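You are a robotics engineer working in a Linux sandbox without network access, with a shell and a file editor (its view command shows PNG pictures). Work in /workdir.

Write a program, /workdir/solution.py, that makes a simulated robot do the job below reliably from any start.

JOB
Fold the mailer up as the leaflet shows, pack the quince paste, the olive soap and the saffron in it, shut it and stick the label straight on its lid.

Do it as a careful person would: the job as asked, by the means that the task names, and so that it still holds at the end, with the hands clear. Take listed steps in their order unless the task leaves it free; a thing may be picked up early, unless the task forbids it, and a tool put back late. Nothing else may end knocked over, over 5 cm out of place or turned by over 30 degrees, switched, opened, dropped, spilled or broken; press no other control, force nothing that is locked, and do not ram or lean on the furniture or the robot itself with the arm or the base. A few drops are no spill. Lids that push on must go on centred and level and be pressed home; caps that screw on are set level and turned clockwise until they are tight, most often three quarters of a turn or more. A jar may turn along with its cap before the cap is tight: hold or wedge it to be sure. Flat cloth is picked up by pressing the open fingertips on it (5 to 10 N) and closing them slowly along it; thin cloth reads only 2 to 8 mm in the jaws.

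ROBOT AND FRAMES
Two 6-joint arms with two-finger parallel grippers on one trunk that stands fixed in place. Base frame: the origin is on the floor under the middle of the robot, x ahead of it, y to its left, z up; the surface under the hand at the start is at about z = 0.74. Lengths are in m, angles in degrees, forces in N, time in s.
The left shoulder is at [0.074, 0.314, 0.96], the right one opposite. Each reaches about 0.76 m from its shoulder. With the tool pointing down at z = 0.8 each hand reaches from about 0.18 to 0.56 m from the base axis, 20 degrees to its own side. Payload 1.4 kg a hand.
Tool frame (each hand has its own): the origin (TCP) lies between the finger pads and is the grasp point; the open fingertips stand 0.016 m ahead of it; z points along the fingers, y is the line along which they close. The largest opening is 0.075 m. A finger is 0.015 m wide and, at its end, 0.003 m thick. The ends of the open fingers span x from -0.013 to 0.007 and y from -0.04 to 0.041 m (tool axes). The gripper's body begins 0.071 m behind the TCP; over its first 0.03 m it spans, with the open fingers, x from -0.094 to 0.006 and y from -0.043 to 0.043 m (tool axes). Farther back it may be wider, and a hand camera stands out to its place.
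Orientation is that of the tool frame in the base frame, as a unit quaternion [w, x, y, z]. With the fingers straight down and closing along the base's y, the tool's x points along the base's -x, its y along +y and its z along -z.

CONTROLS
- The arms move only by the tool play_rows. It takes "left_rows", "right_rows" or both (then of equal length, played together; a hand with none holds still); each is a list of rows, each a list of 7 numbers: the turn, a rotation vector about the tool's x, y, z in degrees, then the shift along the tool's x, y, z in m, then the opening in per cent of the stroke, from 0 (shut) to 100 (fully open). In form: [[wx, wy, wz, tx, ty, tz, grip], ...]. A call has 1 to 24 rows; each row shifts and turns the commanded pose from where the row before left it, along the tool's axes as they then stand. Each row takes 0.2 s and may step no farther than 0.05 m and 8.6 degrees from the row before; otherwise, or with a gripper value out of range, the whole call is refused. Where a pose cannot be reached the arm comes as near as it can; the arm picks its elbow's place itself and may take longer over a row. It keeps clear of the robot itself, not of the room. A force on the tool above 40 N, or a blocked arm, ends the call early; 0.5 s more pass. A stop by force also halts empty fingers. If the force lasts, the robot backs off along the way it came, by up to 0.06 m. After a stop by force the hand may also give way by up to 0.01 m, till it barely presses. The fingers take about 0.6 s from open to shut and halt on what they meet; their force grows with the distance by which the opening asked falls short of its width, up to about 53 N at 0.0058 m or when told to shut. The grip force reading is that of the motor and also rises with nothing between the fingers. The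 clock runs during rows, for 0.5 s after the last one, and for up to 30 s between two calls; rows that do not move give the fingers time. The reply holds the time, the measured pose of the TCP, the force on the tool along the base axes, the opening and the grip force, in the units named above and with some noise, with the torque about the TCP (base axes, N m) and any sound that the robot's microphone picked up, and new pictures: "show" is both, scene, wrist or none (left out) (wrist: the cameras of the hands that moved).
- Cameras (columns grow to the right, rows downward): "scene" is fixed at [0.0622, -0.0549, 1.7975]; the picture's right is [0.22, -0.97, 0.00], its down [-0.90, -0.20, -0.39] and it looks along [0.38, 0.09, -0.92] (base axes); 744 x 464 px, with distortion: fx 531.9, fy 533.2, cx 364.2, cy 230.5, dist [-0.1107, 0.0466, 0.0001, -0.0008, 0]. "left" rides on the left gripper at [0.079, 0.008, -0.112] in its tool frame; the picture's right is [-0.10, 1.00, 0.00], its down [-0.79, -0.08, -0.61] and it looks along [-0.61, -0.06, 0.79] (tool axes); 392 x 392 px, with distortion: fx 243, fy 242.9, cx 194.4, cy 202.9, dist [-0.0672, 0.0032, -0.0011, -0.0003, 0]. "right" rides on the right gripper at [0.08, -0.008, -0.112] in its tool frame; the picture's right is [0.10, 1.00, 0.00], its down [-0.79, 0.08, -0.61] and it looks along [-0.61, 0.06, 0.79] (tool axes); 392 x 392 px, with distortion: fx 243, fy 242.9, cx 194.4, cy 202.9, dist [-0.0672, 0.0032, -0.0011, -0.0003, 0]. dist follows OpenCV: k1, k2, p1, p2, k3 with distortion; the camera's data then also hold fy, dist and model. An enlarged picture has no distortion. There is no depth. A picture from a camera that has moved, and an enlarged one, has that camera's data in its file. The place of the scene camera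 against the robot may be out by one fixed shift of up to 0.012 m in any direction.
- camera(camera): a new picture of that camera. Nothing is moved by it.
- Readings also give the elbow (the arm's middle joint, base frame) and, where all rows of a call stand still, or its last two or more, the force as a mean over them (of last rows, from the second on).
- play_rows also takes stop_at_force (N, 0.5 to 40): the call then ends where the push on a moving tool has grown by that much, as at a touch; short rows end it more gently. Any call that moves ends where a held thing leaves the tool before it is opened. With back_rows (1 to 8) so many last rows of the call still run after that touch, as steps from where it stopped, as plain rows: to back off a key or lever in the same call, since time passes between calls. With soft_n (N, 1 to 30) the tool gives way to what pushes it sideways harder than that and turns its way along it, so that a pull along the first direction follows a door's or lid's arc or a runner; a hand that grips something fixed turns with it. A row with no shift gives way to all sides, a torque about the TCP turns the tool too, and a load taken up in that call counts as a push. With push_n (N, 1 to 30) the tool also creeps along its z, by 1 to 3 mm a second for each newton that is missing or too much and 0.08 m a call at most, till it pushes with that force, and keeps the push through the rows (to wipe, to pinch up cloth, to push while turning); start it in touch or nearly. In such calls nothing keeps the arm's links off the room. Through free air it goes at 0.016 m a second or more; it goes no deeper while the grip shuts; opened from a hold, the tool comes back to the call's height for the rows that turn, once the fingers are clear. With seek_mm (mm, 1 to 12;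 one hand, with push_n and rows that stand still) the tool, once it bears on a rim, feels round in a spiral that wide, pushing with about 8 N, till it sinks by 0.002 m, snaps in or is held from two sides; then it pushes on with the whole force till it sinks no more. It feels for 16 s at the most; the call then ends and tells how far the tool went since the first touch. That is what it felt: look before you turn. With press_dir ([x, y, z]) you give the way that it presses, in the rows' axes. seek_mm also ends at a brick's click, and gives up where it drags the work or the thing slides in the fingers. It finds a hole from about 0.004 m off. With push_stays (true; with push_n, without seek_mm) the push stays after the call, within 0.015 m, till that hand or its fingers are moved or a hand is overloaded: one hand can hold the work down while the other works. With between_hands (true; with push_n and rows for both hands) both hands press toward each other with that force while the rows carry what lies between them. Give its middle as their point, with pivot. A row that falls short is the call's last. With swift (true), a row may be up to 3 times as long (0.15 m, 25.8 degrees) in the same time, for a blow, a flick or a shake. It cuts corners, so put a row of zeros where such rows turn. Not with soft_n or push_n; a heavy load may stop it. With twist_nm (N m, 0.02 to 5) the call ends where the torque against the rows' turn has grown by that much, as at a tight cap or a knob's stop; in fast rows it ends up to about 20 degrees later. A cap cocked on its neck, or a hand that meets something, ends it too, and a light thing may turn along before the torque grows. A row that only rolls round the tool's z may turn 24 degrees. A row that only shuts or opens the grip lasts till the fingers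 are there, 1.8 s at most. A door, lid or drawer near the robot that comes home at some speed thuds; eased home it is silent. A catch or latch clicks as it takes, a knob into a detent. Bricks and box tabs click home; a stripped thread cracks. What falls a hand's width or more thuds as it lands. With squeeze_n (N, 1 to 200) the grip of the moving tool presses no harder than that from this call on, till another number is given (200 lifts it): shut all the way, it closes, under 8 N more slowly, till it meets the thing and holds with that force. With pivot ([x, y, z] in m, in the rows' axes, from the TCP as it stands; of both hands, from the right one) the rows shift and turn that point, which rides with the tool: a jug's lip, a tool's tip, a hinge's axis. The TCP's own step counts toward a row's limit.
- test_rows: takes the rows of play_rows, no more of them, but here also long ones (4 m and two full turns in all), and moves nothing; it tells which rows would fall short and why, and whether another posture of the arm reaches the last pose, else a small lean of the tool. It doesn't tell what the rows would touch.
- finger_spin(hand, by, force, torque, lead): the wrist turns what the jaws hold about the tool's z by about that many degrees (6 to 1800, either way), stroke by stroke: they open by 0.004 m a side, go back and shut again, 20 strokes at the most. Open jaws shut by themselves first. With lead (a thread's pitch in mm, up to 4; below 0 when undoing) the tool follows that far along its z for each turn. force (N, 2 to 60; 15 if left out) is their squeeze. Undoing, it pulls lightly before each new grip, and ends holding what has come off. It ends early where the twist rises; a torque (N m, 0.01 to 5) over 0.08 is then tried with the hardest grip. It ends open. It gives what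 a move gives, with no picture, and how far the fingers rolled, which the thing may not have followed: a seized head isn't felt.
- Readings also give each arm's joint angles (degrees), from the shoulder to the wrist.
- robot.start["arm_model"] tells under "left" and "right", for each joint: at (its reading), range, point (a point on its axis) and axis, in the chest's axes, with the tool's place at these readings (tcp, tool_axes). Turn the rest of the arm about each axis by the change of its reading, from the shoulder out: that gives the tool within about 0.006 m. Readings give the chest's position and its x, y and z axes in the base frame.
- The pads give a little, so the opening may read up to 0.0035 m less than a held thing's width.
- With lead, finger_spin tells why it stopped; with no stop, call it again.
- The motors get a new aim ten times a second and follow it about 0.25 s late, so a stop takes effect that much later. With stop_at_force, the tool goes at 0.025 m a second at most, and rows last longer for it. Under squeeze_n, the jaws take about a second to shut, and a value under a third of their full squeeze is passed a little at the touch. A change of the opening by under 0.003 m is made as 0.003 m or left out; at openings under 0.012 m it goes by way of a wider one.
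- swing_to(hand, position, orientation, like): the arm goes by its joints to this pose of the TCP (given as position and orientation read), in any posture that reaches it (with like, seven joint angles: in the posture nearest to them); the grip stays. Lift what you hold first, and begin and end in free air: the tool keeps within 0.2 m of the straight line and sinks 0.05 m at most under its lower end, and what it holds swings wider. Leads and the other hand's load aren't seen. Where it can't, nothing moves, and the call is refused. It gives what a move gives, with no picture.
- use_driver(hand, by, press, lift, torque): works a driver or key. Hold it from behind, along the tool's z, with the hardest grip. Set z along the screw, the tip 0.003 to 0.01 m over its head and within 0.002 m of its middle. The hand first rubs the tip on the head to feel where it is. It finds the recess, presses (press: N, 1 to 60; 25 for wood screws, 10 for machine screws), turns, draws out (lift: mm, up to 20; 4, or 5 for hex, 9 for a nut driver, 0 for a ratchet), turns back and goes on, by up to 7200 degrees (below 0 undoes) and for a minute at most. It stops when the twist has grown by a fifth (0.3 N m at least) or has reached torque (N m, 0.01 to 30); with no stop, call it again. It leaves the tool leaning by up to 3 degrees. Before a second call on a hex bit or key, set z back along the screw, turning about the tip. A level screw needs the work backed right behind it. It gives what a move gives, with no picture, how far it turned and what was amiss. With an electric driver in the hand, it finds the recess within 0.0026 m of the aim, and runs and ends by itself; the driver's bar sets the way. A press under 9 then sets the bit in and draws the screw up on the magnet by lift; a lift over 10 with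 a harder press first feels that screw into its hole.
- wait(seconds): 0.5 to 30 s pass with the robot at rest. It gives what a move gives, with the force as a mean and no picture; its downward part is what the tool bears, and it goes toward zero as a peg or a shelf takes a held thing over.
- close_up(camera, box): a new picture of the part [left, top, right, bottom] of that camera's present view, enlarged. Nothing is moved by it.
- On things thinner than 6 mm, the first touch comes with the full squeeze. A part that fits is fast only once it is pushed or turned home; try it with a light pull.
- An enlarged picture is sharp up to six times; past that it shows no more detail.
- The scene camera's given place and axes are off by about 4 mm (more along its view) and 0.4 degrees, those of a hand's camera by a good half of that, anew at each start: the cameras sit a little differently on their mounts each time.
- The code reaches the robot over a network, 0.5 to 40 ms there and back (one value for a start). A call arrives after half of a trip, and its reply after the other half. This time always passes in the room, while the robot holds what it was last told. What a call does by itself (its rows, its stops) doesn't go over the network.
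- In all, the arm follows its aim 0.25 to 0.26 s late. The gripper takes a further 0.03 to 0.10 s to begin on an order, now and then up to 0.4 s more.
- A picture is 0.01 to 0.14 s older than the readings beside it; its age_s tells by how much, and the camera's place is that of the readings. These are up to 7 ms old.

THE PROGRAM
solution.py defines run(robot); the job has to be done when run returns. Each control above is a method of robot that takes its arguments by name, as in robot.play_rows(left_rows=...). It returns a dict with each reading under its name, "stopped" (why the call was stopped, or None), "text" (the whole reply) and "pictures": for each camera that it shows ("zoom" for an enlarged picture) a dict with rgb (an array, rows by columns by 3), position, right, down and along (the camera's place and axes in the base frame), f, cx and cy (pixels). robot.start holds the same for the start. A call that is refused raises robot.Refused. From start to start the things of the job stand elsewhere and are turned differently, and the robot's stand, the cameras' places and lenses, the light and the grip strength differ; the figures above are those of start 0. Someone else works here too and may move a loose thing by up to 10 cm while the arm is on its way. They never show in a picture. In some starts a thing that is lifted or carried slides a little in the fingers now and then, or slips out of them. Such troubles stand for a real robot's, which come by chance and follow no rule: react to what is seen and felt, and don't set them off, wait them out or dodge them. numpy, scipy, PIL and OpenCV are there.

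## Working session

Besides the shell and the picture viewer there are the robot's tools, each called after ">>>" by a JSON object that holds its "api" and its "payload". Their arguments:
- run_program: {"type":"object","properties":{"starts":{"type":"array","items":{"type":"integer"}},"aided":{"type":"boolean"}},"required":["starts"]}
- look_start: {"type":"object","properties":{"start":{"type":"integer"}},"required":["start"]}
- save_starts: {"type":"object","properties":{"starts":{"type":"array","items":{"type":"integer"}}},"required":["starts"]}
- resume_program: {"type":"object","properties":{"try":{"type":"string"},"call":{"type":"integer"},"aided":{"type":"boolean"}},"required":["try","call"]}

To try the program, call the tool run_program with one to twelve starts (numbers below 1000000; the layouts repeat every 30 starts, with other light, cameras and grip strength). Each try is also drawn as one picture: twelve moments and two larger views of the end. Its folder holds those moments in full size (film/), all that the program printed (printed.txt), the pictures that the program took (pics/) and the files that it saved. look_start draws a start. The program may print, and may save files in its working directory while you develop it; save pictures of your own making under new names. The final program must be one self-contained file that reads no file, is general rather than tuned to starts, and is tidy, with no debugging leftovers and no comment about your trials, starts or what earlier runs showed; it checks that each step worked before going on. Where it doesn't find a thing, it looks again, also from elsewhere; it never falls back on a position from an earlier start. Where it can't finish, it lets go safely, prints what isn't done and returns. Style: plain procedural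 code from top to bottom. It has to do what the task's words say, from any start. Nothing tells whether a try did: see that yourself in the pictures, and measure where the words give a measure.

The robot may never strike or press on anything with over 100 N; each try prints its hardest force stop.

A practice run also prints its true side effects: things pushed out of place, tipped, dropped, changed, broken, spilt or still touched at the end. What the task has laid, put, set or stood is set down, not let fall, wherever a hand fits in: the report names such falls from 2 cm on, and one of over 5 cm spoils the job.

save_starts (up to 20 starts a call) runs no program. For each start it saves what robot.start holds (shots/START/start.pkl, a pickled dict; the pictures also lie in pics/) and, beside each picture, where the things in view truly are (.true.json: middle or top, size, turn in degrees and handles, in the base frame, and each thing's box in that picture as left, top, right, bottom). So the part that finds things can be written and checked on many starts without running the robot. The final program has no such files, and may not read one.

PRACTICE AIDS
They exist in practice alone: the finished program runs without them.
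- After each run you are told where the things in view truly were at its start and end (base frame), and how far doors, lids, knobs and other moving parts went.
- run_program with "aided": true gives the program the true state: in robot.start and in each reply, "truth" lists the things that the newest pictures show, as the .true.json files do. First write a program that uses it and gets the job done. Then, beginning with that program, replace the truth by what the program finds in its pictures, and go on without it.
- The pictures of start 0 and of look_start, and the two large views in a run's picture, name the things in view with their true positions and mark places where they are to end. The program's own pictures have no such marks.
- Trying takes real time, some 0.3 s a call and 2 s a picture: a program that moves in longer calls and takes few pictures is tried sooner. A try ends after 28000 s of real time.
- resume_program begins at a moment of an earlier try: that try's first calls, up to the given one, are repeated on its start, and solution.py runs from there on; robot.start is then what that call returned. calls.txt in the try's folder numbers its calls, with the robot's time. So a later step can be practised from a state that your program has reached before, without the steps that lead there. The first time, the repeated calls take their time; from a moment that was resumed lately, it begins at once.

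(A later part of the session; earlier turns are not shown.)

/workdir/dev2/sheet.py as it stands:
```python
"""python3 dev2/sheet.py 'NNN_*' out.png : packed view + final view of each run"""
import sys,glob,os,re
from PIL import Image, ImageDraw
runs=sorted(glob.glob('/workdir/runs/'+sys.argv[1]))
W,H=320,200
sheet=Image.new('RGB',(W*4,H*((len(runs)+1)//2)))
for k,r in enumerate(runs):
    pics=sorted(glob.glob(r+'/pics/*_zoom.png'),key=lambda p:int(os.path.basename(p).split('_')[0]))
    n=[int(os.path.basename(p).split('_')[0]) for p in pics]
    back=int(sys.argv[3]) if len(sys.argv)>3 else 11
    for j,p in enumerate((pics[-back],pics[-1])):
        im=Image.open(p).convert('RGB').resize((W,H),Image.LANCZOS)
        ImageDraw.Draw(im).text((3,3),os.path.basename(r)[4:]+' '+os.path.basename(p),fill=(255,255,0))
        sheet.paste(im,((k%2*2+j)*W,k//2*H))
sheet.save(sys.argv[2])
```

>>> {"api": "run_program", "payload": {"starts": [256,257,258,260,261,262,263,264,265,266,267,268], "aided": true}}

```text
start 256: the program ran to its end; ended at 1106 s after 1082 calls; force stops 0; side effects: none; picture: runs/132_start256/film.png
truly, at the start (base frame, m): mailer middle [0.424, 0.078, 0.741], turned -98.0 degrees; quince paste middle [0.352, 0.529, 0.749], turned -54.0 degrees; mailer inside top [0.428, 0.077, 0.743], turned -98.0 degrees; olive soap middle [0.505, 0.405, 0.749], turned -149.0 degrees; saffron middle [0.607, -0.169, 0.748], turned -33.0 degrees; label middle [0.413, -0.236, 0.815], turned -74.0 degrees; mailer right front ear middle [0.325, -0.024, 0.741], turned to -0.0 degrees (shut 90.0, open 0.0); mailer right wall top middle [0.403, -0.083, 0.741], turned to 0.0 degrees (shut 90.0, open 0.0); mailer right inner wall middle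 [0.398, -0.118, 0.741], turned to 0.0 degrees (shut 90.0, open 0.0); mailer right outer wall middle [0.407, -0.047, 0.741], turned to -0.0 degrees (shut 90.0, open 0.0); mailer front wall middle [0.338, 0.089, 0.741], turned to 0.0 degrees (shut 90.0, open 0.0); label feeder middle [0.452, -0.224, 0.777], turned -74.0 degrees; mailer right back ear middle [0.493, -0.046, 0.741], turned to 0.0 degrees (shut 90.0, open 0.0); mailer back wall middle [0.51, 0.066, 0.741], turned to -0.0 degrees (shut 90.0, open 0.0); mailer left front ear middle [0.355, 0.202, 0.741], turned to -0.0 degrees (shut 90.0, open 0.0); mailer right lid wing middle [0.58, -0.05, 0.741], turned to 0.0 degrees (shut 90.0, open 0.0)
truly, at the end (base frame, m): mailer middle [0.418, 0.108, 0.741], turned -89.0 degrees; label middle [0.41, 0.087, 0.806], turned -89.0 degrees; mailer left wall top middle [0.416, 0.199, 0.807], turned to 80.5 degrees (shut 90.0, open 0.0); mailer left front ear middle [0.386, 0.198, 0.773], turned to 89.5 degrees (shut 90.0, open 0.0); label feeder middle [0.452, -0.224, 0.777], turned -74.0 degrees; mailer left outer wall middle [0.416, 0.202, 0.774], turned to 89.6 degrees (shut 90.0, open 0.0); mailer left inner wall middle [0.416, 0.195, 0.776], turned to 98.8 degrees (shut 90.0, open 0.0); mailer left lid wing middle [0.418, 0.186, 0.781], turned to 99.5 degrees (shut 90.0, open 0.0)
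truly, parts that move: mailer right front ear turns from 90 (shut) to 0 (open) degrees: -0 at the start, -33.7 to 144.7 on the way, 89.5 at the end; mailer right wall top turns from 90 (shut) to 0 (open) degrees: 0 at the start, 0 to 99.1 on the way, 80.6 at the end; mailer right inner wall turns from 90 (shut) to 0 (open) degrees: 0 at the start, 0 to 99 on the way, 98.7 at the end; mailer right outer wall turns from 90 (shut) to 0 (open) degrees: -0 at the start, -0 to 90.4 on the way, 89.6 at the end; mailer front wall turns from 90 (shut) to 0 (open) degrees: 0 at the start, 0 to 148.6 on the way, 89.3 at the end; mailer right back ear turns from 90 (shut) to 0 (open) degrees: 0 at the start, -74.3 to 162.8 on the way, 89.5 at the end; mailer back wall turns from 90 (shut) to 0 (open) degrees: -0 at the start, -0 to 160 on the way, 91 at the end; mailer left front ear turns from 90 (shut) to 0 (open) degrees: -0 at the start, -33.7 to 144.7 on the way, 89.5 at the end

start 257: the program ran to its end; ended at 1364 s after 1365 calls; force stops 0; side effects: none; picture: runs/132_start257/film.png
truly, at the start (base frame, m): mailer middle [0.448, 0.041, 0.741], turned -90.0 degrees; quince paste middle [0.472, 0.465, 0.749], turned 80.0 degrees; mailer inside top [0.452, 0.041, 0.743], turned -90.0 degrees; olive soap middle [0.565, 0.322, 0.749], turned -5.0 degrees; saffron middle [0.635, -0.158, 0.748], turned 13.0 degrees; label middle [0.539, -0.302, 0.815], turned -65.0 degrees; mailer left front ear middle [0.364, 0.155, 0.741], turned to -0.0 degrees (shut 90.0, open 0.0); mailer left outer wall middle [0.449, 0.167, 0.741], turned to -0.0 degrees (shut 90.0, open 0.0); mailer left wall top middle [0.449, 0.203, 0.741], turned to 0.0 degrees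 (shut 90.0, open 0.0); mailer left inner wall middle [0.449, 0.238, 0.741], turned to 0.0 degrees (shut 90.0, open 0.0); mailer front wall middle [0.362, 0.042, 0.741], turned to 0.0 degrees (shut 90.0, open 0.0); mailer left back ear middle [0.534, 0.155, 0.741], turned to 0.0 degrees (shut 90.0, open 0.0); mailer back wall middle [0.535, 0.041, 0.741], turned to -0.0 degrees (shut 90.0, open 0.0); mailer right front ear middle [0.363, -0.072, 0.741], turned to -0.0 degrees (shut 90.0, open 0.0); mailer left lid wing middle [0.62, 0.146, 0.741], turned to 0.0 degrees (shut 90.0, open 0.0); label feeder middle [0.576, -0.285, 0.777], turned -65.0 degrees
truly, at the end (base frame, m): label middle [0.403, 0.091, 0.806], turned -90.0 degrees; mailer left wall top middle [0.402, 0.201, 0.807], turned to 80.3 degrees (shut 90.0, open 0.0); mailer left outer wall middle [0.402, 0.204, 0.774], turned to 89.7 degrees (shut 90.0, open 0.0); mailer left inner wall middle [0.402, 0.197, 0.776], turned to 98.9 degrees (shut 90.0, open 0.0)
truly, parts that move: mailer left front ear turns from 90 (shut) to 0 (open) degrees: -0 at the start, -44 to 142.3 on the way, 89.5 at the end; mailer left outer wall turns from 90 (shut) to 0 (open) degrees: -0 at the start, -0.4 to 90.4 on the way, 89.7 at the end; mailer left wall top turns from 90 (shut) to 0 (open) degrees: 0 at the start, 0 to 99 on the way, 80.3 at the end; mailer left inner wall turns from 90 (shut) to 0 (open) degrees: 0 at the start, 0 to 105.3 on the way, 98.9 at the end; mailer front wall turns from 90 (shut) to 0 (open) degrees: 0 at the start, 0 to 151.3 on the way, 89.3 at the end; mailer left back ear turns from 90 (shut) to 0 (open) degrees: 0 at the start, -74.4 to 163.7 on the way, 89.5 at the end; mailer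 back wall turns from 90 (shut) to 0 (open) degrees: -0 at the start, -0.1 to 160 on the way, 91 at the end; mailer right front ear turns from 90 (shut) to 0 (open) degrees: -0 at the start, -44 to 141.7 on the way, 89.5 at the end

start 258: the program ran to its end; ended at 1140 s after 1145 calls; force stops 0; side effects: none; picture: runs/132_start258/film.png
truly, at the start (base frame, m): mailer middle [0.389, 0.11, 0.741], turned -113.0 degrees; quince paste middle [0.389, 0.381, 0.749], turned 5.0 degrees; mailer inside top [0.392, 0.108, 0.743], turned -113.0 degrees; olive soap middle [0.585, 0.374, 0.749], turned -111.0 degrees; saffron middle [0.277, -0.175, 0.748], turned -94.0 degrees; label middle [0.488, -0.302, 0.815], turned -61.0 degrees; mailer left front ear middle [0.354, 0.247, 0.741], turned to -0.0 degrees (shut 90.0, open 0.0); mailer right inner wall middle [0.313, -0.072, 0.741], turned to 0.0 degrees (shut 90.0, open 0.0); mailer right wall top middle [0.327, -0.04, 0.741], turned to 0.0 degrees (shut 90.0, open 0.0); mailer right front ear middle [0.267, 0.037, 0.741], turned to -0.0 degrees (shut 90.0, open 0.0); mailer right outer wall middle [0.341, -0.007, 0.741], turned to -0.0 degrees (shut 90.0, open 0.0); mailer left outer wall middle [0.437, 0.226, 0.741], turned to -0.0 degrees (shut 90.0, open 0.0); mailer left wall top middle [0.451, 0.259, 0.741], turned to 0.0 degrees (shut 90.0, open 0.0); mailer left inner wall middle [0.464, 0.292, 0.741], turned to 0.0 degrees (shut 90.0, open 0.0); mailer front wall middle [0.309, 0.143, 0.741], turned to 0.0 degrees (shut 90.0, open 0.0); mailer right back ear middle [0.424, -0.028, 0.741], turned to 0.0 degrees (shut 90.0, open 0.0)
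truly, at the end (base frame, m): mailer middle [0.402, 0.095, 0.741], turned -88.0 degrees; label middle [0.405, 0.075, 0.806], turned -89.0 degrees; mailer left wall top middle [0.399, 0.185, 0.807], turned to 80.7 degrees (shut 90.0, open 0.0); mailer left front ear middle [0.368, 0.184, 0.773], turned to 89.5 degrees (shut 90.0, open 0.0); mailer left outer wall middle [0.399, 0.188, 0.774], turned to 89.6 degrees (shut 90.0, open 0.0); mailer left inner wall middle [0.399, 0.181, 0.776], turned to 98.6 degrees (shut 90.0, open 0.0); mailer left lid wing middle [0.401, 0.173, 0.781], turned to 99.4 degrees (shut 90.0, open 0.0); label feeder middle [0.524, -0.282, 0.777], turned -61.0 degrees
truly, parts that move: mailer left front ear turns from 90 (shut) to 0 (open) degrees: -0 at the start, -70.1 to 146.6 on the way, 89.5 at the end; mailer right inner wall turns from 90 (shut) to 0 (open) degrees: 0 at the start, 0 to 107.2 on the way, 97.9 at the end; mailer right wall top turns from 90 (shut) to 0 (open) degrees: 0 at the start, 0 to 98.7 on the way, 81.3 at the end; mailer right front ear turns from 90 (shut) to 0 (open) degrees: -0 at the start, -70.1 to 142.7 on the way, 89.5 at the end; mailer right outer wall turns from 90 (shut) to 0 (open) degrees: -0 at the start, -0 to 90.4 on the way, 89.6 at the end; mailer left outer wall turns from 90 (shut) to 0 (open) degrees: -0 at the start, -0 to 90.4 on the way, 89.6 at the end; mailer left wall top turns from 90 (shut) to 0 (open) degrees: 0 at the start, 0 to 98.9 on the way, 80.7 at the end; mailer left inner wall turns from 90 (shut) to 0 (open) degrees: 0 at the start, 0 to 105.1 on the way, 98.6 at the end

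start 260: the program ran to its end; ended at 1083 s after 1057 calls; force stops 0; side effects: none; picture: runs/132_start260/film.png
truly, at the start (base frame, m): mailer middle [0.425, 0.083, 0.741], turned -74.0 degrees; quince paste middle [0.514, 0.508, 0.749], turned 19.0 degrees; mailer inside top [0.429, 0.085, 0.743], turned -74.0 degrees; olive soap middle [0.65, 0.37, 0.749], turned 179.0 degrees; saffron middle [0.448, -0.226, 0.748], turned 137.0 degrees; label middle [0.552, -0.162, 0.815], turned -125.0 degrees; mailer right front ear middle [0.375, -0.05, 0.741], turned to -0.0 degrees (shut 90.0, open 0.0); mailer left wall top middle [0.38, 0.239, 0.741], turned to 0.0 degrees (shut 90.0, open 0.0); mailer front wall middle [0.342, 0.059, 0.741], turned to -0.0 degrees (shut 90.0, open 0.0); mailer left front ear middle [0.312, 0.169, 0.741], turned to -0.0 degrees (shut 90.0, open 0.0); mailer left inner wall middle [0.37, 0.273, 0.741], turned to 0.0 degrees (shut 90.0, open 0.0); mailer left outer wall middle [0.39, 0.204, 0.741], turned to -0.0 degrees (shut 90.0, open 0.0); mailer right outer wall middle [0.46, -0.038, 0.741], turned to -0.0 degrees (shut 90.0, open 0.0); mailer left back ear middle [0.475, 0.216, 0.741], turned to 0.0 degrees (shut 90.0, open 0.0); mailer right wall top middle [0.47, -0.072, 0.741], turned to 0.0 degrees (shut 90.0, open 0.0); mailer right inner wall middle [0.48, -0.106, 0.741], turned to 0.0 degrees (shut 90.0, open 0.0)
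truly, at the end (base frame, m): mailer middle [0.412, 0.108, 0.741], turned -88.0 degrees; label middle [0.415, 0.087, 0.806], turned -89.0 degrees; mailer left wall top middle [0.409, 0.198, 0.807], turned to 80.6 degrees (shut 90.0, open 0.0); mailer left front ear middle [0.379, 0.198, 0.773], turned to 89.5 degrees (shut 90.0, open 0.0); mailer left outer wall middle [0.409, 0.202, 0.774], turned to 89.6 degrees (shut 90.0, open 0.0); mailer left inner wall middle [0.409, 0.195, 0.776], turned to 98.7 degrees (shut 90.0, open 0.0); mailer left lid wing middle [0.411, 0.186, 0.781], turned to 99.3 degrees (shut 90.0, open 0.0)
truly, parts that move: mailer right front ear turns from 90 (shut) to 0 (open) degrees: -0 at the start, -50.1 to 142.8 on the way, 89.5 at the end; mailer left wall top turns from 90 (shut) to 0 (open) degrees: 0 at the start, 0 to 99.1 on the way, 80.6 at the end; mailer front wall turns from 90 (shut) to 0 (open) degrees: -0 at the start, -0 to 153.1 on the way, 89.3 at the end; mailer left front ear turns from 90 (shut) to 0 (open) degrees: -0 at the start, -50.1 to 145.6 on the way, 89.5 at the end; mailer left inner wall turns from 90 (shut) to 0 (open) degrees: 0 at the start, 0 to 111.8 on the way, 98.7 at the end; mailer left outer wall turns from 90 (shut) to 0 (open) degrees: -0 at the start, -0.4 to 90.4 on the way, 89.6 at the end; mailer right outer wall turns from 90 (shut) to 0 (open) degrees: -0 at the start, -0 to 90.4 on the way, 89.6 at the end; mailer left back ear turns from 90 (shut) to 0 (open) degrees: 0 at the start, -71.2 to 165.9 on the way, 89.5 at the end

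start 261: the program ran to its end; ended at 1108 s after 1078 calls; force stops 0; side effects: none; picture: runs/132_start261/film.png
truly, at the start (base frame, m): mailer middle [0.407, 0.077, 0.741], turned -107.0 degrees; quince paste middle [0.584, 0.261, 0.749], turned -57.0 degrees; mailer inside top [0.411, 0.076, 0.743], turned -107.0 degrees; olive soap middle [0.437, 0.372, 0.749], turned -78.0 degrees; saffron middle [0.356, -0.282, 0.748], turned 75.0 degrees; label middle [0.602, -0.193, 0.815], turned -57.0 degrees; mailer left front ear middle [0.358, 0.211, 0.741], turned to -0.0 degrees (shut 90.0, open 0.0); mailer right inner wall middle [0.351, -0.112, 0.741], turned to 0.0 degrees (shut 90.0, open 0.0); mailer right wall top middle [0.361, -0.078, 0.741], turned to 0.0 degrees (shut 90.0, open 0.0); mailer right outer wall middle [0.371, -0.044, 0.741], turned to -0.0 degrees (shut 90.0, open 0.0); mailer front wall middle [0.324, 0.102, 0.741], turned to 0.0 degrees (shut 90.0, open 0.0); mailer left outer wall middle [0.443, 0.198, 0.741], turned to -0.0 degrees (shut 90.0, open 0.0); mailer right front ear middle [0.293, -0.008, 0.741], turned to -0.0 degrees (shut 90.0, open 0.0); mailer left wall top middle [0.453, 0.232, 0.741], turned to 0.0 degrees (shut 90.0, open 0.0); mailer left inner wall middle [0.463, 0.266, 0.741], turned to 0.0 degrees (shut 90.0, open 0.0); mailer right back ear middle [0.456, -0.056, 0.741], turned to 0.0 degrees (shut 90.0, open 0.0)
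truly, at the end (base frame, m): mailer middle [0.428, 0.096, 0.741], turned -86.0 degrees; label middle [0.428, 0.08, 0.806], turned -85.0 degrees; mailer left wall top middle [0.422, 0.186, 0.807], turned to 80.5 degrees (shut 90.0, open 0.0); mailer left front ear middle [0.392, 0.184, 0.773], turned to 89.5 degrees (shut 90.0, open 0.0); mailer left outer wall middle [0.422, 0.19, 0.774], turned to 89.6 degrees (shut 90.0, open 0.0); mailer left inner wall middle [0.422, 0.183, 0.776], turned to 98.7 degrees (shut 90.0, open 0.0); mailer left lid wing middle [0.424, 0.174, 0.781], turned to 99.8 degrees (shut 90.0, open 0.0)
truly, parts that move: mailer left front ear turns from 90 (shut) to 0 (open) degrees: -0 at the start, -69.9 to 145.5 on the way, 89.5 at the end; mailer right inner wall turns from 90 (shut) to 0 (open) degrees: 0 at the start, 0 to 98.9 on the way, 98.7 at the end; mailer right wall top turns from 90 (shut) to 0 (open) degrees: 0 at the start, 0 to 99 on the way, 80.6 at the end; mailer right outer wall turns from 90 (shut) to 0 (open) degrees: -0 at the start, -0 to 90.4 on the way, 89.6 at the end; mailer front wall turns from 90 (shut) to 0 (open) degrees: 0 at the start, 0 to 158.7 on the way, 89.3 at the end; mailer left outer wall turns from 90 (shut) to 0 (open) degrees: -0 at the start, -0 to 90.4 on the way, 89.6 at the end; mailer right front ear turns from 90 (shut) to 0 (open) degrees: -0 at the start, -69.9 to 149.1 on the way, 89.5 at the end; mailer left wall top turns from 90 (shut) to 0 (open) degrees: 0 at the start, 0 to 99 on the way, 80.5 at the end

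start 262: the program ran to its end; ended at 1144 s after 1126 calls; force stops 0; side effects: none; picture: runs/132_start262/film.png
truly, at the start (base frame, m): mailer middle [0.474, 0.163, 0.741], turned 141.0 degrees; quince paste middle [0.41, 0.432, 0.749], turned 112.0 degrees; mailer inside top [0.471, 0.16, 0.743], turned 141.0 degrees; olive soap middle [0.524, 0.504, 0.749], turned 166.0 degrees; saffron middle [0.47, -0.162, 0.748], turned -166.0 degrees; label middle [0.617, -0.183, 0.815], turned -106.0 degrees; mailer right inner wall middle [0.32, 0.286, 0.741], turned to -0.0 degrees (shut 90.0, open 0.0); mailer right wall top middle [0.347, 0.264, 0.741], turned to -0.0 degrees (shut 90.0, open 0.0); mailer right front ear middle [0.438, 0.3, 0.741], turned to -0.0 degrees (shut 90.0, open 0.0); mailer right outer wall middle [0.375, 0.242, 0.741], turned to -0.0 degrees (shut 90.0, open 0.0)
truly, at the end (base frame, m): label middle [0.407, 0.072, 0.806], turned -89.0 degrees; mailer left wall top middle [0.406, 0.181, 0.807], turned to 80.4 degrees (shut 90.0, open 0.0); mailer left front ear middle [0.376, 0.181, 0.773], turned to 89.5 degrees (shut 90.0, open 0.0); mailer left outer wall middle [0.406, 0.184, 0.774], turned to 89.6 degrees (shut 90.0, open 0.0); mailer left inner wall middle [0.406, 0.177, 0.776], turned to 98.9 degrees (shut 90.0, open 0.0); mailer left lid wing middle [0.408, 0.169, 0.781], turned to 99.3 degrees (shut 90.0, open 0.0)
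truly, parts that move: mailer right inner wall turns from 90 (shut) to 0 (open) degrees: -0 at the start, -0 to 106.2 on the way, 98.2 at the end; mailer right wall top turns from 90 (shut) to 0 (open) degrees: -0 at the start, -0 to 99.1 on the way, 81.1 at the end; mailer right front ear turns from 90 (shut) to 0 (open) degrees: -0 at the start, -70.8 to 149.4 on the way, 89.5 at the end; mailer right outer wall turns from 90 (shut) to 0 (open) degrees: -0 at the start, -0 to 90.4 on the way, 89.6 at the end; mailer right back ear turns from 90 (shut) to 0 (open) degrees: 0 at the start, -70.4 to 160.1 on the way, 89.5 at the end; mailer back wall turns from 90 (shut) to 0 (open) degrees: -0 at the start, -0 to 158.8 on the way, 91 at the end; mailer right lid wing turns from 90 (shut) to 0 (open) degrees: -0 at the start, -0.8 to 172 on the way, 99.5 at the end; mailer lid turns from 90 (shut) to 0 (open) degrees: -0 at the start, -29.3 to 91.5 on the way, 91.5 at the end

start 263: the program ran to its end; ended at 1233 s after 1215 calls; force stops 0; side effects: none; picture: runs/132_start263/film.png
truly, at the start (base frame, m): mailer middle [0.469, 0.084, 0.741], turned 78.0 degrees; quince paste middle [0.363, 0.496, 0.749], turned -158.0 degrees; mailer inside top [0.465, 0.085, 0.743], turned 78.0 degrees; olive soap middle [0.329, 0.377, 0.749], turned -135.0 degrees; saffron middle [0.3, -0.177, 0.748], turned -117.0 degrees; label middle [0.508, -0.225, 0.815], turned -81.0 degrees; mailer left lid wing middle [0.28, 0.016, 0.741], turned to 0.0 degrees (shut 90.0, open 0.0); mailer right lid wing middle [0.323, 0.224, 0.741], turned to 0.0 degrees (shut 90.0, open 0.0); mailer right back ear middle [0.41, 0.213, 0.741], turned to 0.0 degrees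 (shut 90.0, open 0.0); mailer left back ear middle [0.362, -0.009, 0.741], turned to 0.0 degrees (shut 90.0, open 0.0); mailer right outer wall middle [0.495, 0.208, 0.741], turned to -0.0 degrees (shut 90.0, open 0.0); mailer right wall top middle [0.503, 0.243, 0.741], turned to 0.0 degrees (shut 90.0, open 0.0); mailer right inner wall middle [0.51, 0.277, 0.741], turned to 0.0 degrees (shut 90.0, open 0.0); mailer lid middle [0.301, 0.12, 0.741], turned to -0.0 degrees (shut 90.0, open 0.0); mailer back wall middle [0.384, 0.102, 0.741], turned to -0.0 degrees (shut 90.0, open 0.0); mailer left wall top middle [0.436, -0.074, 0.741], turned to 0.0 degrees (shut 90.0, open 0.0)
truly, at the end (base frame, m): mailer middle [0.414, 0.101, 0.741], turned -90.0 degrees; label middle [0.414, 0.079, 0.806], turned -90.0 degrees; mailer left wall top middle [0.413, 0.192, 0.807], turned to 83.1 degrees (shut 90.0, open 0.0); mailer left front ear middle [0.382, 0.191, 0.773], turned to 89.5 degrees (shut 90.0, open 0.0); mailer left outer wall middle [0.413, 0.195, 0.774], turned to 89.6 degrees (shut 90.0, open 0.0); mailer left inner wall middle [0.413, 0.188, 0.775], turned to 96.3 degrees (shut 90.0, open 0.0); mailer left lid wing middle [0.414, 0.179, 0.781], turned to 99.6 degrees (shut 90.0, open 0.0)
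truly, parts that move: mailer left lid wing turns from 90 (shut) to 0 (open) degrees: 0 at the start, -1.2 to 172 on the way, 99.6 at the end; mailer right lid wing turns from 90 (shut) to 0 (open) degrees: 0 at the start, -1.5 to 172 on the way, 98.9 at the end; mailer right back ear turns from 90 (shut) to 0 (open) degrees: 0 at the start, -71.7 to 159.8 on the way, 89.5 at the end; mailer left back ear turns from 90 (shut) to 0 (open) degrees: 0 at the start, -71.7 to 151.8 on the way, 89.5 at the end; mailer right outer wall turns from 90 (shut) to 0 (open) degrees: -0 at the start, -0 to 90.4 on the way, 89.6 at the end; mailer right wall top turns from 90 (shut) to 0 (open) degrees: 0 at the start, 0 to 99.2 on the way, 80.6 at the end; mailer right inner wall turns from 90 (shut) to 0 (open) degrees: 0 at the start, 0 to 110.6 on the way, 98.7 at the end; mailer lid turns from 90 (shut) to 0 (open) degrees: -0 at the start, -28.9 to 91.5 on the way, 91.5 at the end

start 264: the program ran to its end; ended at 1149 s after 1145 calls; force stops 0; side effects: none; picture: runs/132_start264/film.png
truly, at the start (base frame, m): mailer middle [0.418, 0.113, 0.741], turned -126.0 degrees; quince paste middle [0.33, 0.292, 0.749], turned -84.0 degrees; mailer inside top [0.421, 0.111, 0.743], turned -126.0 degrees; olive soap middle [0.476, 0.401, 0.749], turned 9.0 degrees; saffron middle [0.333, -0.279, 0.748], turned 58.0 degrees; label middle [0.508, -0.248, 0.815], turned -110.0 degrees; mailer front wall middle [0.348, 0.164, 0.741], turned to 0.0 degrees (shut 90.0, open 0.0); mailer left front ear middle [0.415, 0.256, 0.741], turned to -0.0 degrees (shut 90.0, open 0.0); mailer right inner wall middle [0.303, -0.047, 0.741], turned to 0.0 degrees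 (shut 90.0, open 0.0); mailer right wall top middle [0.324, -0.018, 0.741], turned to 0.0 degrees (shut 90.0, open 0.0); mailer right outer wall middle [0.345, 0.011, 0.741], turned to -0.0 degrees (shut 90.0, open 0.0); mailer right front ear middle [0.283, 0.071, 0.741], turned to -0.0 degrees (shut 90.0, open 0.0); mailer left outer wall middle [0.492, 0.216, 0.741], turned to -0.0 degrees (shut 90.0, open 0.0); mailer left wall top middle [0.512, 0.245, 0.741], turned to 0.0 degrees (shut 90.0, open 0.0); mailer right back ear middle [0.421, -0.029, 0.741], turned to 0.0 degrees (shut 90.0, open 0.0); mailer left inner wall middle [0.533, 0.274, 0.741], turned to 0.0 degrees (shut 90.0, open 0.0)
truly, at the end (base frame, m): mailer middle [0.41, 0.099, 0.741], turned -90.0 degrees; label middle [0.41, 0.078, 0.806], turned -89.0 degrees; mailer left wall top middle [0.409, 0.189, 0.807], turned to 80.8 degrees (shut 90.0, open 0.0); mailer left front ear middle [0.379, 0.189, 0.773], turned to 89.5 degrees (shut 90.0, open 0.0); mailer left outer wall middle [0.409, 0.193, 0.774], turned to 89.6 degrees (shut 90.0, open 0.0); mailer left inner wall middle [0.409, 0.186, 0.776], turned to 98.5 degrees (shut 90.0, open 0.0); mailer left lid wing middle [0.411, 0.177, 0.781], turned to 99.5 degrees (shut 90.0, open 0.0)
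truly, parts that move: mailer front wall turns from 90 (shut) to 0 (open) degrees: 0 at the start, 0 to 159 on the way, 89.3 at the end; mailer left front ear turns from 90 (shut) to 0 (open) degrees: -0 at the start, -70.8 to 146.8 on the way, 89.5 at the end; mailer right inner wall turns from 90 (shut) to 0 (open) degrees: 0 at the start, 0 to 109.7 on the way, 97.6 at the end; mailer right wall top turns from 90 (shut) to 0 (open) degrees: 0 at the start, 0 to 99.1 on the way, 81.7 at the end; mailer right outer wall turns from 90 (shut) to 0 (open) degrees: -0 at the start, -0 to 90.4 on the way, 89.6 at the end; mailer right front ear turns from 90 (shut) to 0 (open) degrees: -0 at the start, -70.8 to 146.5 on the way, 89.5 at the end; mailer left outer wall turns from 90 (shut) to 0 (open) degrees: -0 at the start, -0 to 90.4 on the way, 89.6 at the end; mailer left wall top turns from 90 (shut) to 0 (open) degrees: 0 at the start, 0 to 98.7 on the way, 80.8 at the end

start 265: the program ran to its end; ended at 1134 s after 1123 calls; force stops 0; side effects: none; picture: runs/132_start265/film.png
truly, at the start (base frame, m): mailer middle [0.35, 0.046, 0.741], turned -58.0 degrees; quince paste middle [0.22, 0.32, 0.749], turned -96.0 degrees; mailer inside top [0.353, 0.049, 0.743], turned -58.0 degrees; olive soap middle [0.446, 0.321, 0.749], turned 20.0 degrees; saffron middle [0.386, -0.241, 0.748], turned 13.0 degrees; label middle [0.53, -0.228, 0.815], turned -73.0 degrees; mailer right front ear middle [0.338, -0.095, 0.741], turned to -0.0 degrees (shut 90.0, open 0.0); mailer right outer wall middle [0.416, -0.061, 0.741], turned to -0.0 degrees (shut 90.0, open 0.0); mailer front wall middle [0.277, 0.001, 0.741], turned to 0.0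 degrees (shut 90.0, open 0.0); mailer right wall top middle [0.435, -0.091, 0.741], turned to 0.0 degrees (shut 90.0, open 0.0); mailer left outer wall middle [0.283, 0.154, 0.741], turned to -0.0 degrees (shut 90.0, open 0.0); mailer right inner wall middle [0.454, -0.121, 0.741], turned to 0.0 degrees (shut 90.0, open 0.0); mailer left wall top middle [0.265, 0.184, 0.741], turned to 0.0 degrees (shut 90.0, open 0.0); mailer left back ear middle [0.362, 0.188, 0.741], turned to 0.0 degrees (shut 90.0, open 0.0); mailer left front ear middle [0.218, 0.098, 0.741], turned to -0.0 degrees (shut 90.0, open 0.0); mailer left inner wall middle [0.246, 0.214, 0.741], turned to 0.0 degrees (shut 90.0, open 0.0)
truly, at the end (base frame, m): mailer middle [0.4, 0.1, 0.741], turned -89.0 degrees; label middle [0.402, 0.078, 0.806], turned -89.0 degrees; mailer left wall top middle [0.398, 0.19, 0.807], turned to 80.5 degrees (shut 90.0, open 0.0); mailer left front ear middle [0.368, 0.189, 0.773], turned to 89.5 degrees (shut 90.0, open 0.0); mailer left outer wall middle [0.398, 0.193, 0.774], turned to 89.6 degrees (shut 90.0, open 0.0); mailer left inner wall middle [0.398, 0.186, 0.776], turned to 98.8 degrees (shut 90.0, open 0.0); mailer left lid wing middle [0.4, 0.178, 0.781], turned to 99.2 degrees (shut 90.0, open 0.0)
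truly, parts that move: mailer right front ear turns from 90 (shut) to 0 (open) degrees: -0 at the start, -30.4 to 141.9 on the way, 89.5 at the end; mailer right outer wall turns from 90 (shut) to 0 (open) degrees: -0 at the start, -0 to 90.4 on the way, 89.6 at the end; mailer front wall turns from 90 (shut) to 0 (open) degrees: 0 at the start, 0 to 147.8 on the way, 89.3 at the end; mailer right wall top turns from 90 (shut) to 0 (open) degrees: 0 at the start, 0 to 99.2 on the way, 81.4 at the end; mailer left outer wall turns from 90 (shut) to 0 (open) degrees: -0 at the start, -0 to 90.4 on the way, 89.6 at the end; mailer right inner wall turns from 90 (shut) to 0 (open) degrees: 0 at the start, 0 to 109.5 on the way, 97.9 at the end; mailer left wall top turns from 90 (shut) to 0 (open) degrees: 0 at the start, 0 to 99.2 on the way, 80.5 at the end; mailer left back ear turns from 90 (shut) to 0 (open) degrees: 0 at the start, -73.6 to 149.9 on the way, 89.5 at the end

start 266: the program ran to its end; ended at 1136 s after 1133 calls; force stops 0; side effects: none; picture: runs/132_start266/film.png
truly, at the start (base frame, m): mailer middle [0.463, -0.032, 0.741], turned -94.0 degrees; quince paste middle [0.429, 0.3, 0.749], turned -39.0 degrees; mailer inside top [0.467, -0.033, 0.743], turned -94.0 degrees; olive soap middle [0.677, 0.241, 0.749], turned -159.0 degrees; saffron middle [0.582, -0.213, 0.748], turned -109.0 degrees; label middle [0.571, -0.328, 0.815], turned -115.0 degrees; mailer right inner wall middle [0.449, -0.229, 0.741], turned to 0.0 degrees (shut 90.0, open 0.0); mailer left inner wall middle [0.478, 0.164, 0.741], turned to 0.0 degrees (shut 90.0, open 0.0); mailer right wall top middle [0.451, -0.194, 0.741], turned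 to 0.0 degrees (shut 90.0, open 0.0); mailer right front ear middle [0.37, -0.139, 0.741], turned to -0.0 degrees (shut 90.0, open 0.0); label feeder middle [0.608, -0.345, 0.777], turned -115.0 degrees; mailer left wall top middle [0.475, 0.129, 0.741], turned to 0.0 degrees (shut 90.0, open 0.0); mailer left front ear middle [0.387, 0.088, 0.741], turned to -0.0 degrees (shut 90.0, open 0.0)
truly, at the end (base frame, m): mailer middle [0.419, 0.095, 0.741], turned -90.0 degrees; label middle [0.419, 0.074, 0.806], turned -90.0 degrees; mailer left wall top middle [0.419, 0.185, 0.807], turned to 81.5 degrees (shut 90.0, open 0.0); mailer left outer wall middle [0.419, 0.188, 0.774], turned to 89.6 degrees (shut 90.0, open 0.0); mailer left inner wall middle [0.419, 0.181, 0.776], turned to 97.8 degrees (shut 90.0, open 0.0); mailer left lid wing middle [0.42, 0.173, 0.781], turned to 99.5 degrees (shut 90.0, open 0.0)
truly, parts that move: mailer right inner wall turns from 90 (shut) to 0 (open) degrees: 0 at the start, 0 to 109.3 on the way, 98.3 at the end; mailer left inner wall turns from 90 (shut) to 0 (open) degrees: 0 at the start, 0 to 111.1 on the way, 97.8 at the end; mailer right wall top turns from 90 (shut) to 0 (open) degrees: 0 at the start, 0 to 99.2 on the way, 81 at the end; mailer right front ear turns from 90 (shut) to 0 (open) degrees: -0 at the start, -69 to 146.5 on the way, 89.5 at the end; mailer left wall top turns from 90 (shut) to 0 (open) degrees: 0 at the start, 0 to 99.1 on the way, 81.5 at the end; mailer left front ear turns from 90 (shut) to 0 (open) degrees: -0 at the start, -69 to 145.2 on the way, 89.5 at the end; mailer front wall turns from 90 (shut) to 0 (open) degrees: 0 at the start, 0 to 158.6 on the way, 89.3 at the end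; mailer left outer wall turns from 90 (shut) to 0 (open) degrees: -0 at the start, -0.1 to 90.4 on the way, 89.6 at the end

start 267: the program ran to its end; ended at 1063 s after 1048 calls; force stops 0; side effects: none; picture: runs/132_start267/film.png
truly, at the start (base frame, m): mailer middle [0.366, 0.163, 0.741], turned 3.0 degrees; quince paste middle [0.342, 0.497, 0.749], turned 130.0 degrees; mailer inside top [0.365, 0.167, 0.743], turned 3.0 degrees; olive soap middle [0.504, 0.484, 0.749], turned -92.0 degrees; saffron middle [0.259, -0.004, 0.748], turned -96.0 degrees; label middle [0.476, -0.173, 0.815], turned -111.0 degrees; mailer left front ear middle [0.257, 0.072, 0.741], turned to -0.0 degrees (shut 90.0, open 0.0); mailer front wall middle [0.37, 0.077, 0.741], turned to 0.0 degrees (shut 90.0, open 0.0); mailer left outer wall middle [0.24, 0.156, 0.741], turned to -0.0 degrees (shut 90.0, open 0.0); mailer left wall top middle [0.204, 0.154, 0.741], turned to -0.0 degrees (shut 90.0, open 0.0); mailer left inner wall middle [0.169, 0.152, 0.741], turned to -0.0 degrees (shut 90.0, open 0.0); mailer right front ear middle [0.484, 0.085, 0.741], turned to -0.0 degrees (shut 90.0, open 0.0); mailer tuck flap middle [0.351, 0.415, 0.741], turned to -0.0 degrees (shut 90.0, open 0.0); mailer left back ear middle [0.247, 0.242, 0.741], turned to 0.0 degrees (shut 90.0, open 0.0); mailer back wall middle [0.361, 0.25, 0.741], turned to -0.0 degrees (shut 90.0, open 0.0); mailer right outer wall middle [0.491, 0.17, 0.741], turned to -0.0 degrees (shut 90.0, open 0.0)
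truly, at the end (base frame, m): mailer middle [0.416, 0.108, 0.741], turned -89.0 degrees; label middle [0.416, 0.087, 0.806], turned -88.0 degrees; mailer left wall top middle [0.414, 0.198, 0.807], turned to 80.1 degrees (shut 90.0, open 0.0); mailer left front ear middle [0.383, 0.198, 0.773], turned to 89.5 degrees (shut 90.0, open 0.0); mailer left outer wall middle [0.414, 0.202, 0.774], turned to 89.7 degrees (shut 90.0, open 0.0); mailer left inner wall middle [0.414, 0.195, 0.776], turned to 99.2 degrees (shut 90.0, open 0.0); mailer left lid wing middle [0.415, 0.187, 0.78], turned to 97.9 degrees (shut 90.0, open 0.0)
truly, parts that move: mailer left front ear turns from 90 (shut) to 0 (open) degrees: -0 at the start, -56.4 to 144.6 on the way, 89.5 at the end; mailer front wall turns from 90 (shut) to 0 (open) degrees: 0 at the start, 0 to 154.9 on the way, 89.3 at the end; mailer left outer wall turns from 90 (shut) to 0 (open) degrees: -0 at the start, -0 to 90.4 on the way, 89.7 at the end; mailer left wall top turns from 90 (shut) to 0 (open) degrees: -0 at the start, -0 to 99.1 on the way, 80.1 at the end; mailer left inner wall turns from 90 (shut) to 0 (open) degrees: -0 at the start, -0 to 111.3 on the way, 99.2 at the end; mailer right front ear turns from 90 (shut) to 0 (open) degrees: -0 at the start, -56.4 to 147.7 on the way, 89.5 at the end; mailer tuck flap turns from 90 (shut) to 0 (open) degrees: -0 at the start, -0 to 115.1 on the way, 88.1 at the end; mailer left back ear turns from 90 (shut) to 0 (open) degrees: 0 at the start, -71.7 to 164 on the way, 89.5 at the end

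start 268: the program ran to its end; ended at 1115 s after 1117 calls; force stops 0; side effects: none; picture: runs/132_start268/film.png
truly, at the start (base frame, m): mailer middle [0.433, 0.012, 0.741], turned -95.0 degrees; quince paste middle [0.449, 0.293, 0.749], turned 173.0 degrees; mailer inside top [0.437, 0.012, 0.743], turned -95.0 degrees; olive soap middle [0.544, 0.355, 0.749], turned -106.0 degrees; saffron middle [0.357, -0.366, 0.748], turned -146.0 degrees; label middle [0.524, -0.251, 0.815], turned -105.0 degrees; mailer right front ear middle [0.338, -0.094, 0.741], turned to -0.0 degrees (shut 90.0, open 0.0); mailer left front ear middle [0.358, 0.133, 0.741], turned to -0.0 degrees (shut 90.0, open 0.0); mailer right outer wall middle [0.422, -0.113, 0.741], turned to -0.0 degrees (shut 90.0, open 0.0); mailer right wall top middle [0.419, -0.149, 0.741], turned to 0.0 degrees (shut 90.0, open 0.0); mailer front wall middle [0.347, 0.02, 0.741], turned to 0.0 degrees (shut 90.0, open 0.0); mailer right inner wall middle [0.415, -0.184, 0.741], turned to 0.0 degrees (shut 90.0, open 0.0); mailer left outer wall middle [0.444, 0.138, 0.741], turned to -0.0 degrees (shut 90.0, open 0.0); mailer left wall top middle [0.447, 0.174, 0.741], turned to 0.0 degrees (shut 90.0, open 0.0); mailer left inner wall middle [0.45, 0.209, 0.741], turned to 0.0 degrees (shut 90.0, open 0.0); mailer right back ear middle [0.507, -0.108, 0.741], turned to 0.0 degrees (shut 90.0, open 0.0)
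truly, at the end (base frame, m): mailer middle [0.413, 0.108, 0.741], turned -89.0 degrees; label middle [0.416, 0.085, 0.806], turned -89.0 degrees; mailer left wall top middle [0.411, 0.198, 0.807], turned to 80.4 degrees (shut 90.0, open 0.0); mailer left outer wall middle [0.411, 0.201, 0.774], turned to 89.6 degrees (shut 90.0, open 0.0); mailer left inner wall middle [0.411, 0.194, 0.776], turned to 98.9 degrees (shut 90.0, open 0.0); mailer left lid wing middle [0.413, 0.186, 0.781], turned to 99.3 degrees (shut 90.0, open 0.0)
truly, parts that move: mailer right front ear turns from 90 (shut) to 0 (open) degrees: -0 at the start, -41.3 to 144.1 on the way, 89.5 at the end; mailer left front ear turns from 90 (shut) to 0 (open) degrees: -0 at the start, -41.3 to 145.1 on the way, 89.5 at the end; mailer right outer wall turns from 90 (shut) to 0 (open) degrees: -0 at the start, -0 to 90.4 on the way, 89.6 at the end; mailer right wall top turns from 90 (shut) to 0 (open) degrees: 0 at the start, 0 to 99.2 on the way, 80.9 at the end; mailer front wall turns from 90 (shut) to 0 (open) degrees: 0 at the start, 0 to 150.6 on the way, 89.3 at the end; mailer right inner wall turns from 90 (shut) to 0 (open) degrees: 0 at the start, 0 to 109.2 on the way, 98.4 at the end; mailer left outer wall turns from 90 (shut) to 0 (open) degrees: -0 at the start, -0 to 90.4 on the way, 89.6 at the end; mailer left wall top turns from 90 (shut) to 0 (open) degrees: 0 at the start, 0 to 99.1 on the way, 80.4 at the end
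```

```bash
cd /workdir; grep -E "FAIL|TROUBLE|PRINT|!!|Error" runs/132_start*/log.txt | grep -v click | cut -c10-230; for r in runs/132_start*; do tail -1 $r/log.txt | cut -c1-170; grep press_label $r/log.txt | sed -E 's/.*label\[/label[/' ; done; python3 dev2/sheet.py '132_*' /tmp/x.png 9
```

```text
start257/log.txt:FAIL the label is not on the lid ['stick_label:2124'] @1185
start257/log.txt:PRINT Trouble: the label is not on the lid.
start257/log.txt:..find(label) @1210-1265 TROUBLE the label is not to be seen M(413,102,-90.1) t0 mine[1.5,-0.4,0.7] ba91 fr89 LBE90 LFE90 LI99 LO90 LT80 LW100 li92 RBE90 RFE90 RI99 RO90 RT81 RW99 tu88
start257/log.txt:.take_label() @1210-1265 TROUBLE the label is not to be seen M(413,102,-90.1) t0 mine[1.5,-0.4,0.7] ba91 fr89 LBE90 LFE90 LI99 LO90 LT80 LW100 li92 RBE90 RFE90 RI99 RO90 RT81 RW99 tu88
start257/log.txt:FAIL the label is not to be seen ['stick_label:2117', 'take_label:2056', 'find:965'] @1265
start257/log.txt:PRINT Trouble: the label is not to be seen.
start257/log.txt:..find(label) @1290-1345 TROUBLE the label is not to be seen M(413,102,-90.1) t0 mine[2.1,-0.4,0.5] ba91 fr89 LBE90 LFE90 LI99 LO90 LT80 LW100 li92 RBE90 RFE90 RI99 RO90 RT81 RW99 tu88
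start257/log.txt:.take_label() @1290-1345 TROUBLE the label is not to be seen M(413,102,-90.1) t0 mine[2.1,-0.4,0.5] ba91 fr89 LBE90 LFE90 LI99 LO90 LT80 LW100 li92 RBE90 RFE90 RI99 RO90 RT81 RW99 tu88
start257/log.txt:FAIL the label is not to be seen ['stick_label:2117', 'take_label:2056', 'find:965'] @1345
start257/log.txt:PRINT Trouble: the label is not to be seen.
start257/log.txt:TROUBLE gave up []
start263/log.txt:.pick(olive soap,left,0,20,0) @100-116 TROUBLE stopped in row 6 (left hand): the held thing left the tool; the commanded pose is now the measured one M(461,87,78.0) t0 mine[0.0,-0.0,0.0] 
== end @1082 1106s real 1840s cpu 120s M(413,103,-88.9) t0 mine[-0.9,-0.6,-0.7] ba91 fr89 LBE90 LFE90 LI99 LO90 LT80 LW100 li92 RBE90 RFE90 RI99 RO90 RT81 RW99 tu88
label[20.9,-8.4,-0.0] z[0.803, 0.808] t3
== end @1365 1364s real 2062s cpu 137s M(413,102,-90.1) t0 mine[2.1,-0.4,0.5] ba91 fr89 LBE90 LFE90 LI99 LO90 LT80 LW100 li92 RBE90 RFE90 RI99 RO90 RT81 RW99 tu88
label[20.0,1.0,-0.0] z[0.804, 0.808] t3
== end @1145 1140s real 1896s cpu 125s M(412,98,-87.6) t0 mine[-0.3,0.2,-0.9] ba91 fr89 LBE90 LFE90 LI99 LO90 LT81 LW99 li92 RBE90 RFE90 RI98 RO90 RT81 RW99 tu88
label[20.1,2.3,-1.0] z[0.804, 0.808] t3
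== end @1057 1083s real 1851s cpu 121s M(406,103,-88.1) t0 mine[-0.8,1.1,-0.7] ba91 fr89 LBE90 LFE90 LI99 LO90 LT81 LW99 li92 RBE90 RFE90 RI98 RO90 RT81 RW98 tu88
label[21.1,2.3,-1.0] z[0.804, 0.808] t3
== end @1078 1108s real 1854s cpu 116s M(412,104,-85.4) t0 mine[-0.1,0.9,-0.4] ba91 fr89 LBE90 LFE90 LI99 LO90 LT80 LW100 li92 RBE90 RFE90 RI99 RO90 RT81 RW100 tu88
label[16.0,-1.1,1.0] z[0.804, 0.808] t3
== end @1126 1144s real 1906s cpu 118s M(411,98,-90.0) t0 mine[-1.4,1.0,0.1] ba91 fr89 LBE90 LFE90 LI99 LO90 LT80 LW99 li92 RBE90 RFE90 RI98 RO90 RT81 RW100 tu88
label[19.0,1.0,1.0] z[0.804, 0.808] t3
== end @1215 1233s real 2039s cpu 125s M(406,104,-90.0) t0 mine[0.3,0.6,0.7] ba91 fr89 LBE90 LFE90 LI96 LO90 LT83 LW100 li92 RBE90 RFE90 RI99 RO90 RT81 RW99 tu88
label[22.0,-0.0,-0.0] z[0.804, 0.808] t3
== end @1145 1149s real 1907s cpu 116s M(414,102,-89.5) t0 mine[-2.3,1.3,-0.4] ba91 fr89 LBE90 LFE90 LI98 LO90 LT81 LW100 li92 RBE90 RFE90 RI98 RO90 RT82 RW99 tu88
label[21.0,-0.0,1.0] z[0.804, 0.808] t3
== end @1123 1134s real 1870s cpu 126s M(409,102,-89.4) t0 mine[0.4,0.6,-0.1] ba91 fr89 LBE90 LFE90 LI99 LO90 LT80 LW99 li92 RBE90 RFE90 RI98 RO90 RT81 RW100 tu88
label[22.0,1.6,-0.0] z[0.804, 0.808] t3
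== end @1133 1136s real 1874s cpu 121s M(415,101,-90.4) t0 mine[1.0,0.2,1.0] ba91 fr89 LBE90 LFE90 LI98 LO90 LT82 LW100 li91 RBE90 RFE90 RI98 RO90 RT81 RW100 tu88
label[21.0,-0.0,-0.0] z[0.804, 0.808] t3
== end @1048 1064s real 1828s cpu 124s M(406,100,-88.8) t0 mine[-0.3,0.6,-0.2] ba91 fr89 LBE90 LFE90 LI99 LO90 LT80 LW98 li92 RBE90 RFE90 RI99 RO90 RT81 RW100 tu88
label[21.0,-0.4,1.0] z[0.804, 0.808] t3
== end @1117 1115s real 1846s cpu 122s M(411,100,-89.3) t0 mine[1.0,1.7,0.0] ba91 fr89 LBE90 LFE90 LI99 LO90 LT80 LW99 li92 RBE90 RFE90 RI98 RO90 RT81 RW99 tu88
label[23.0,2.6,-0.0] z[0.804, 0.808] t3
```

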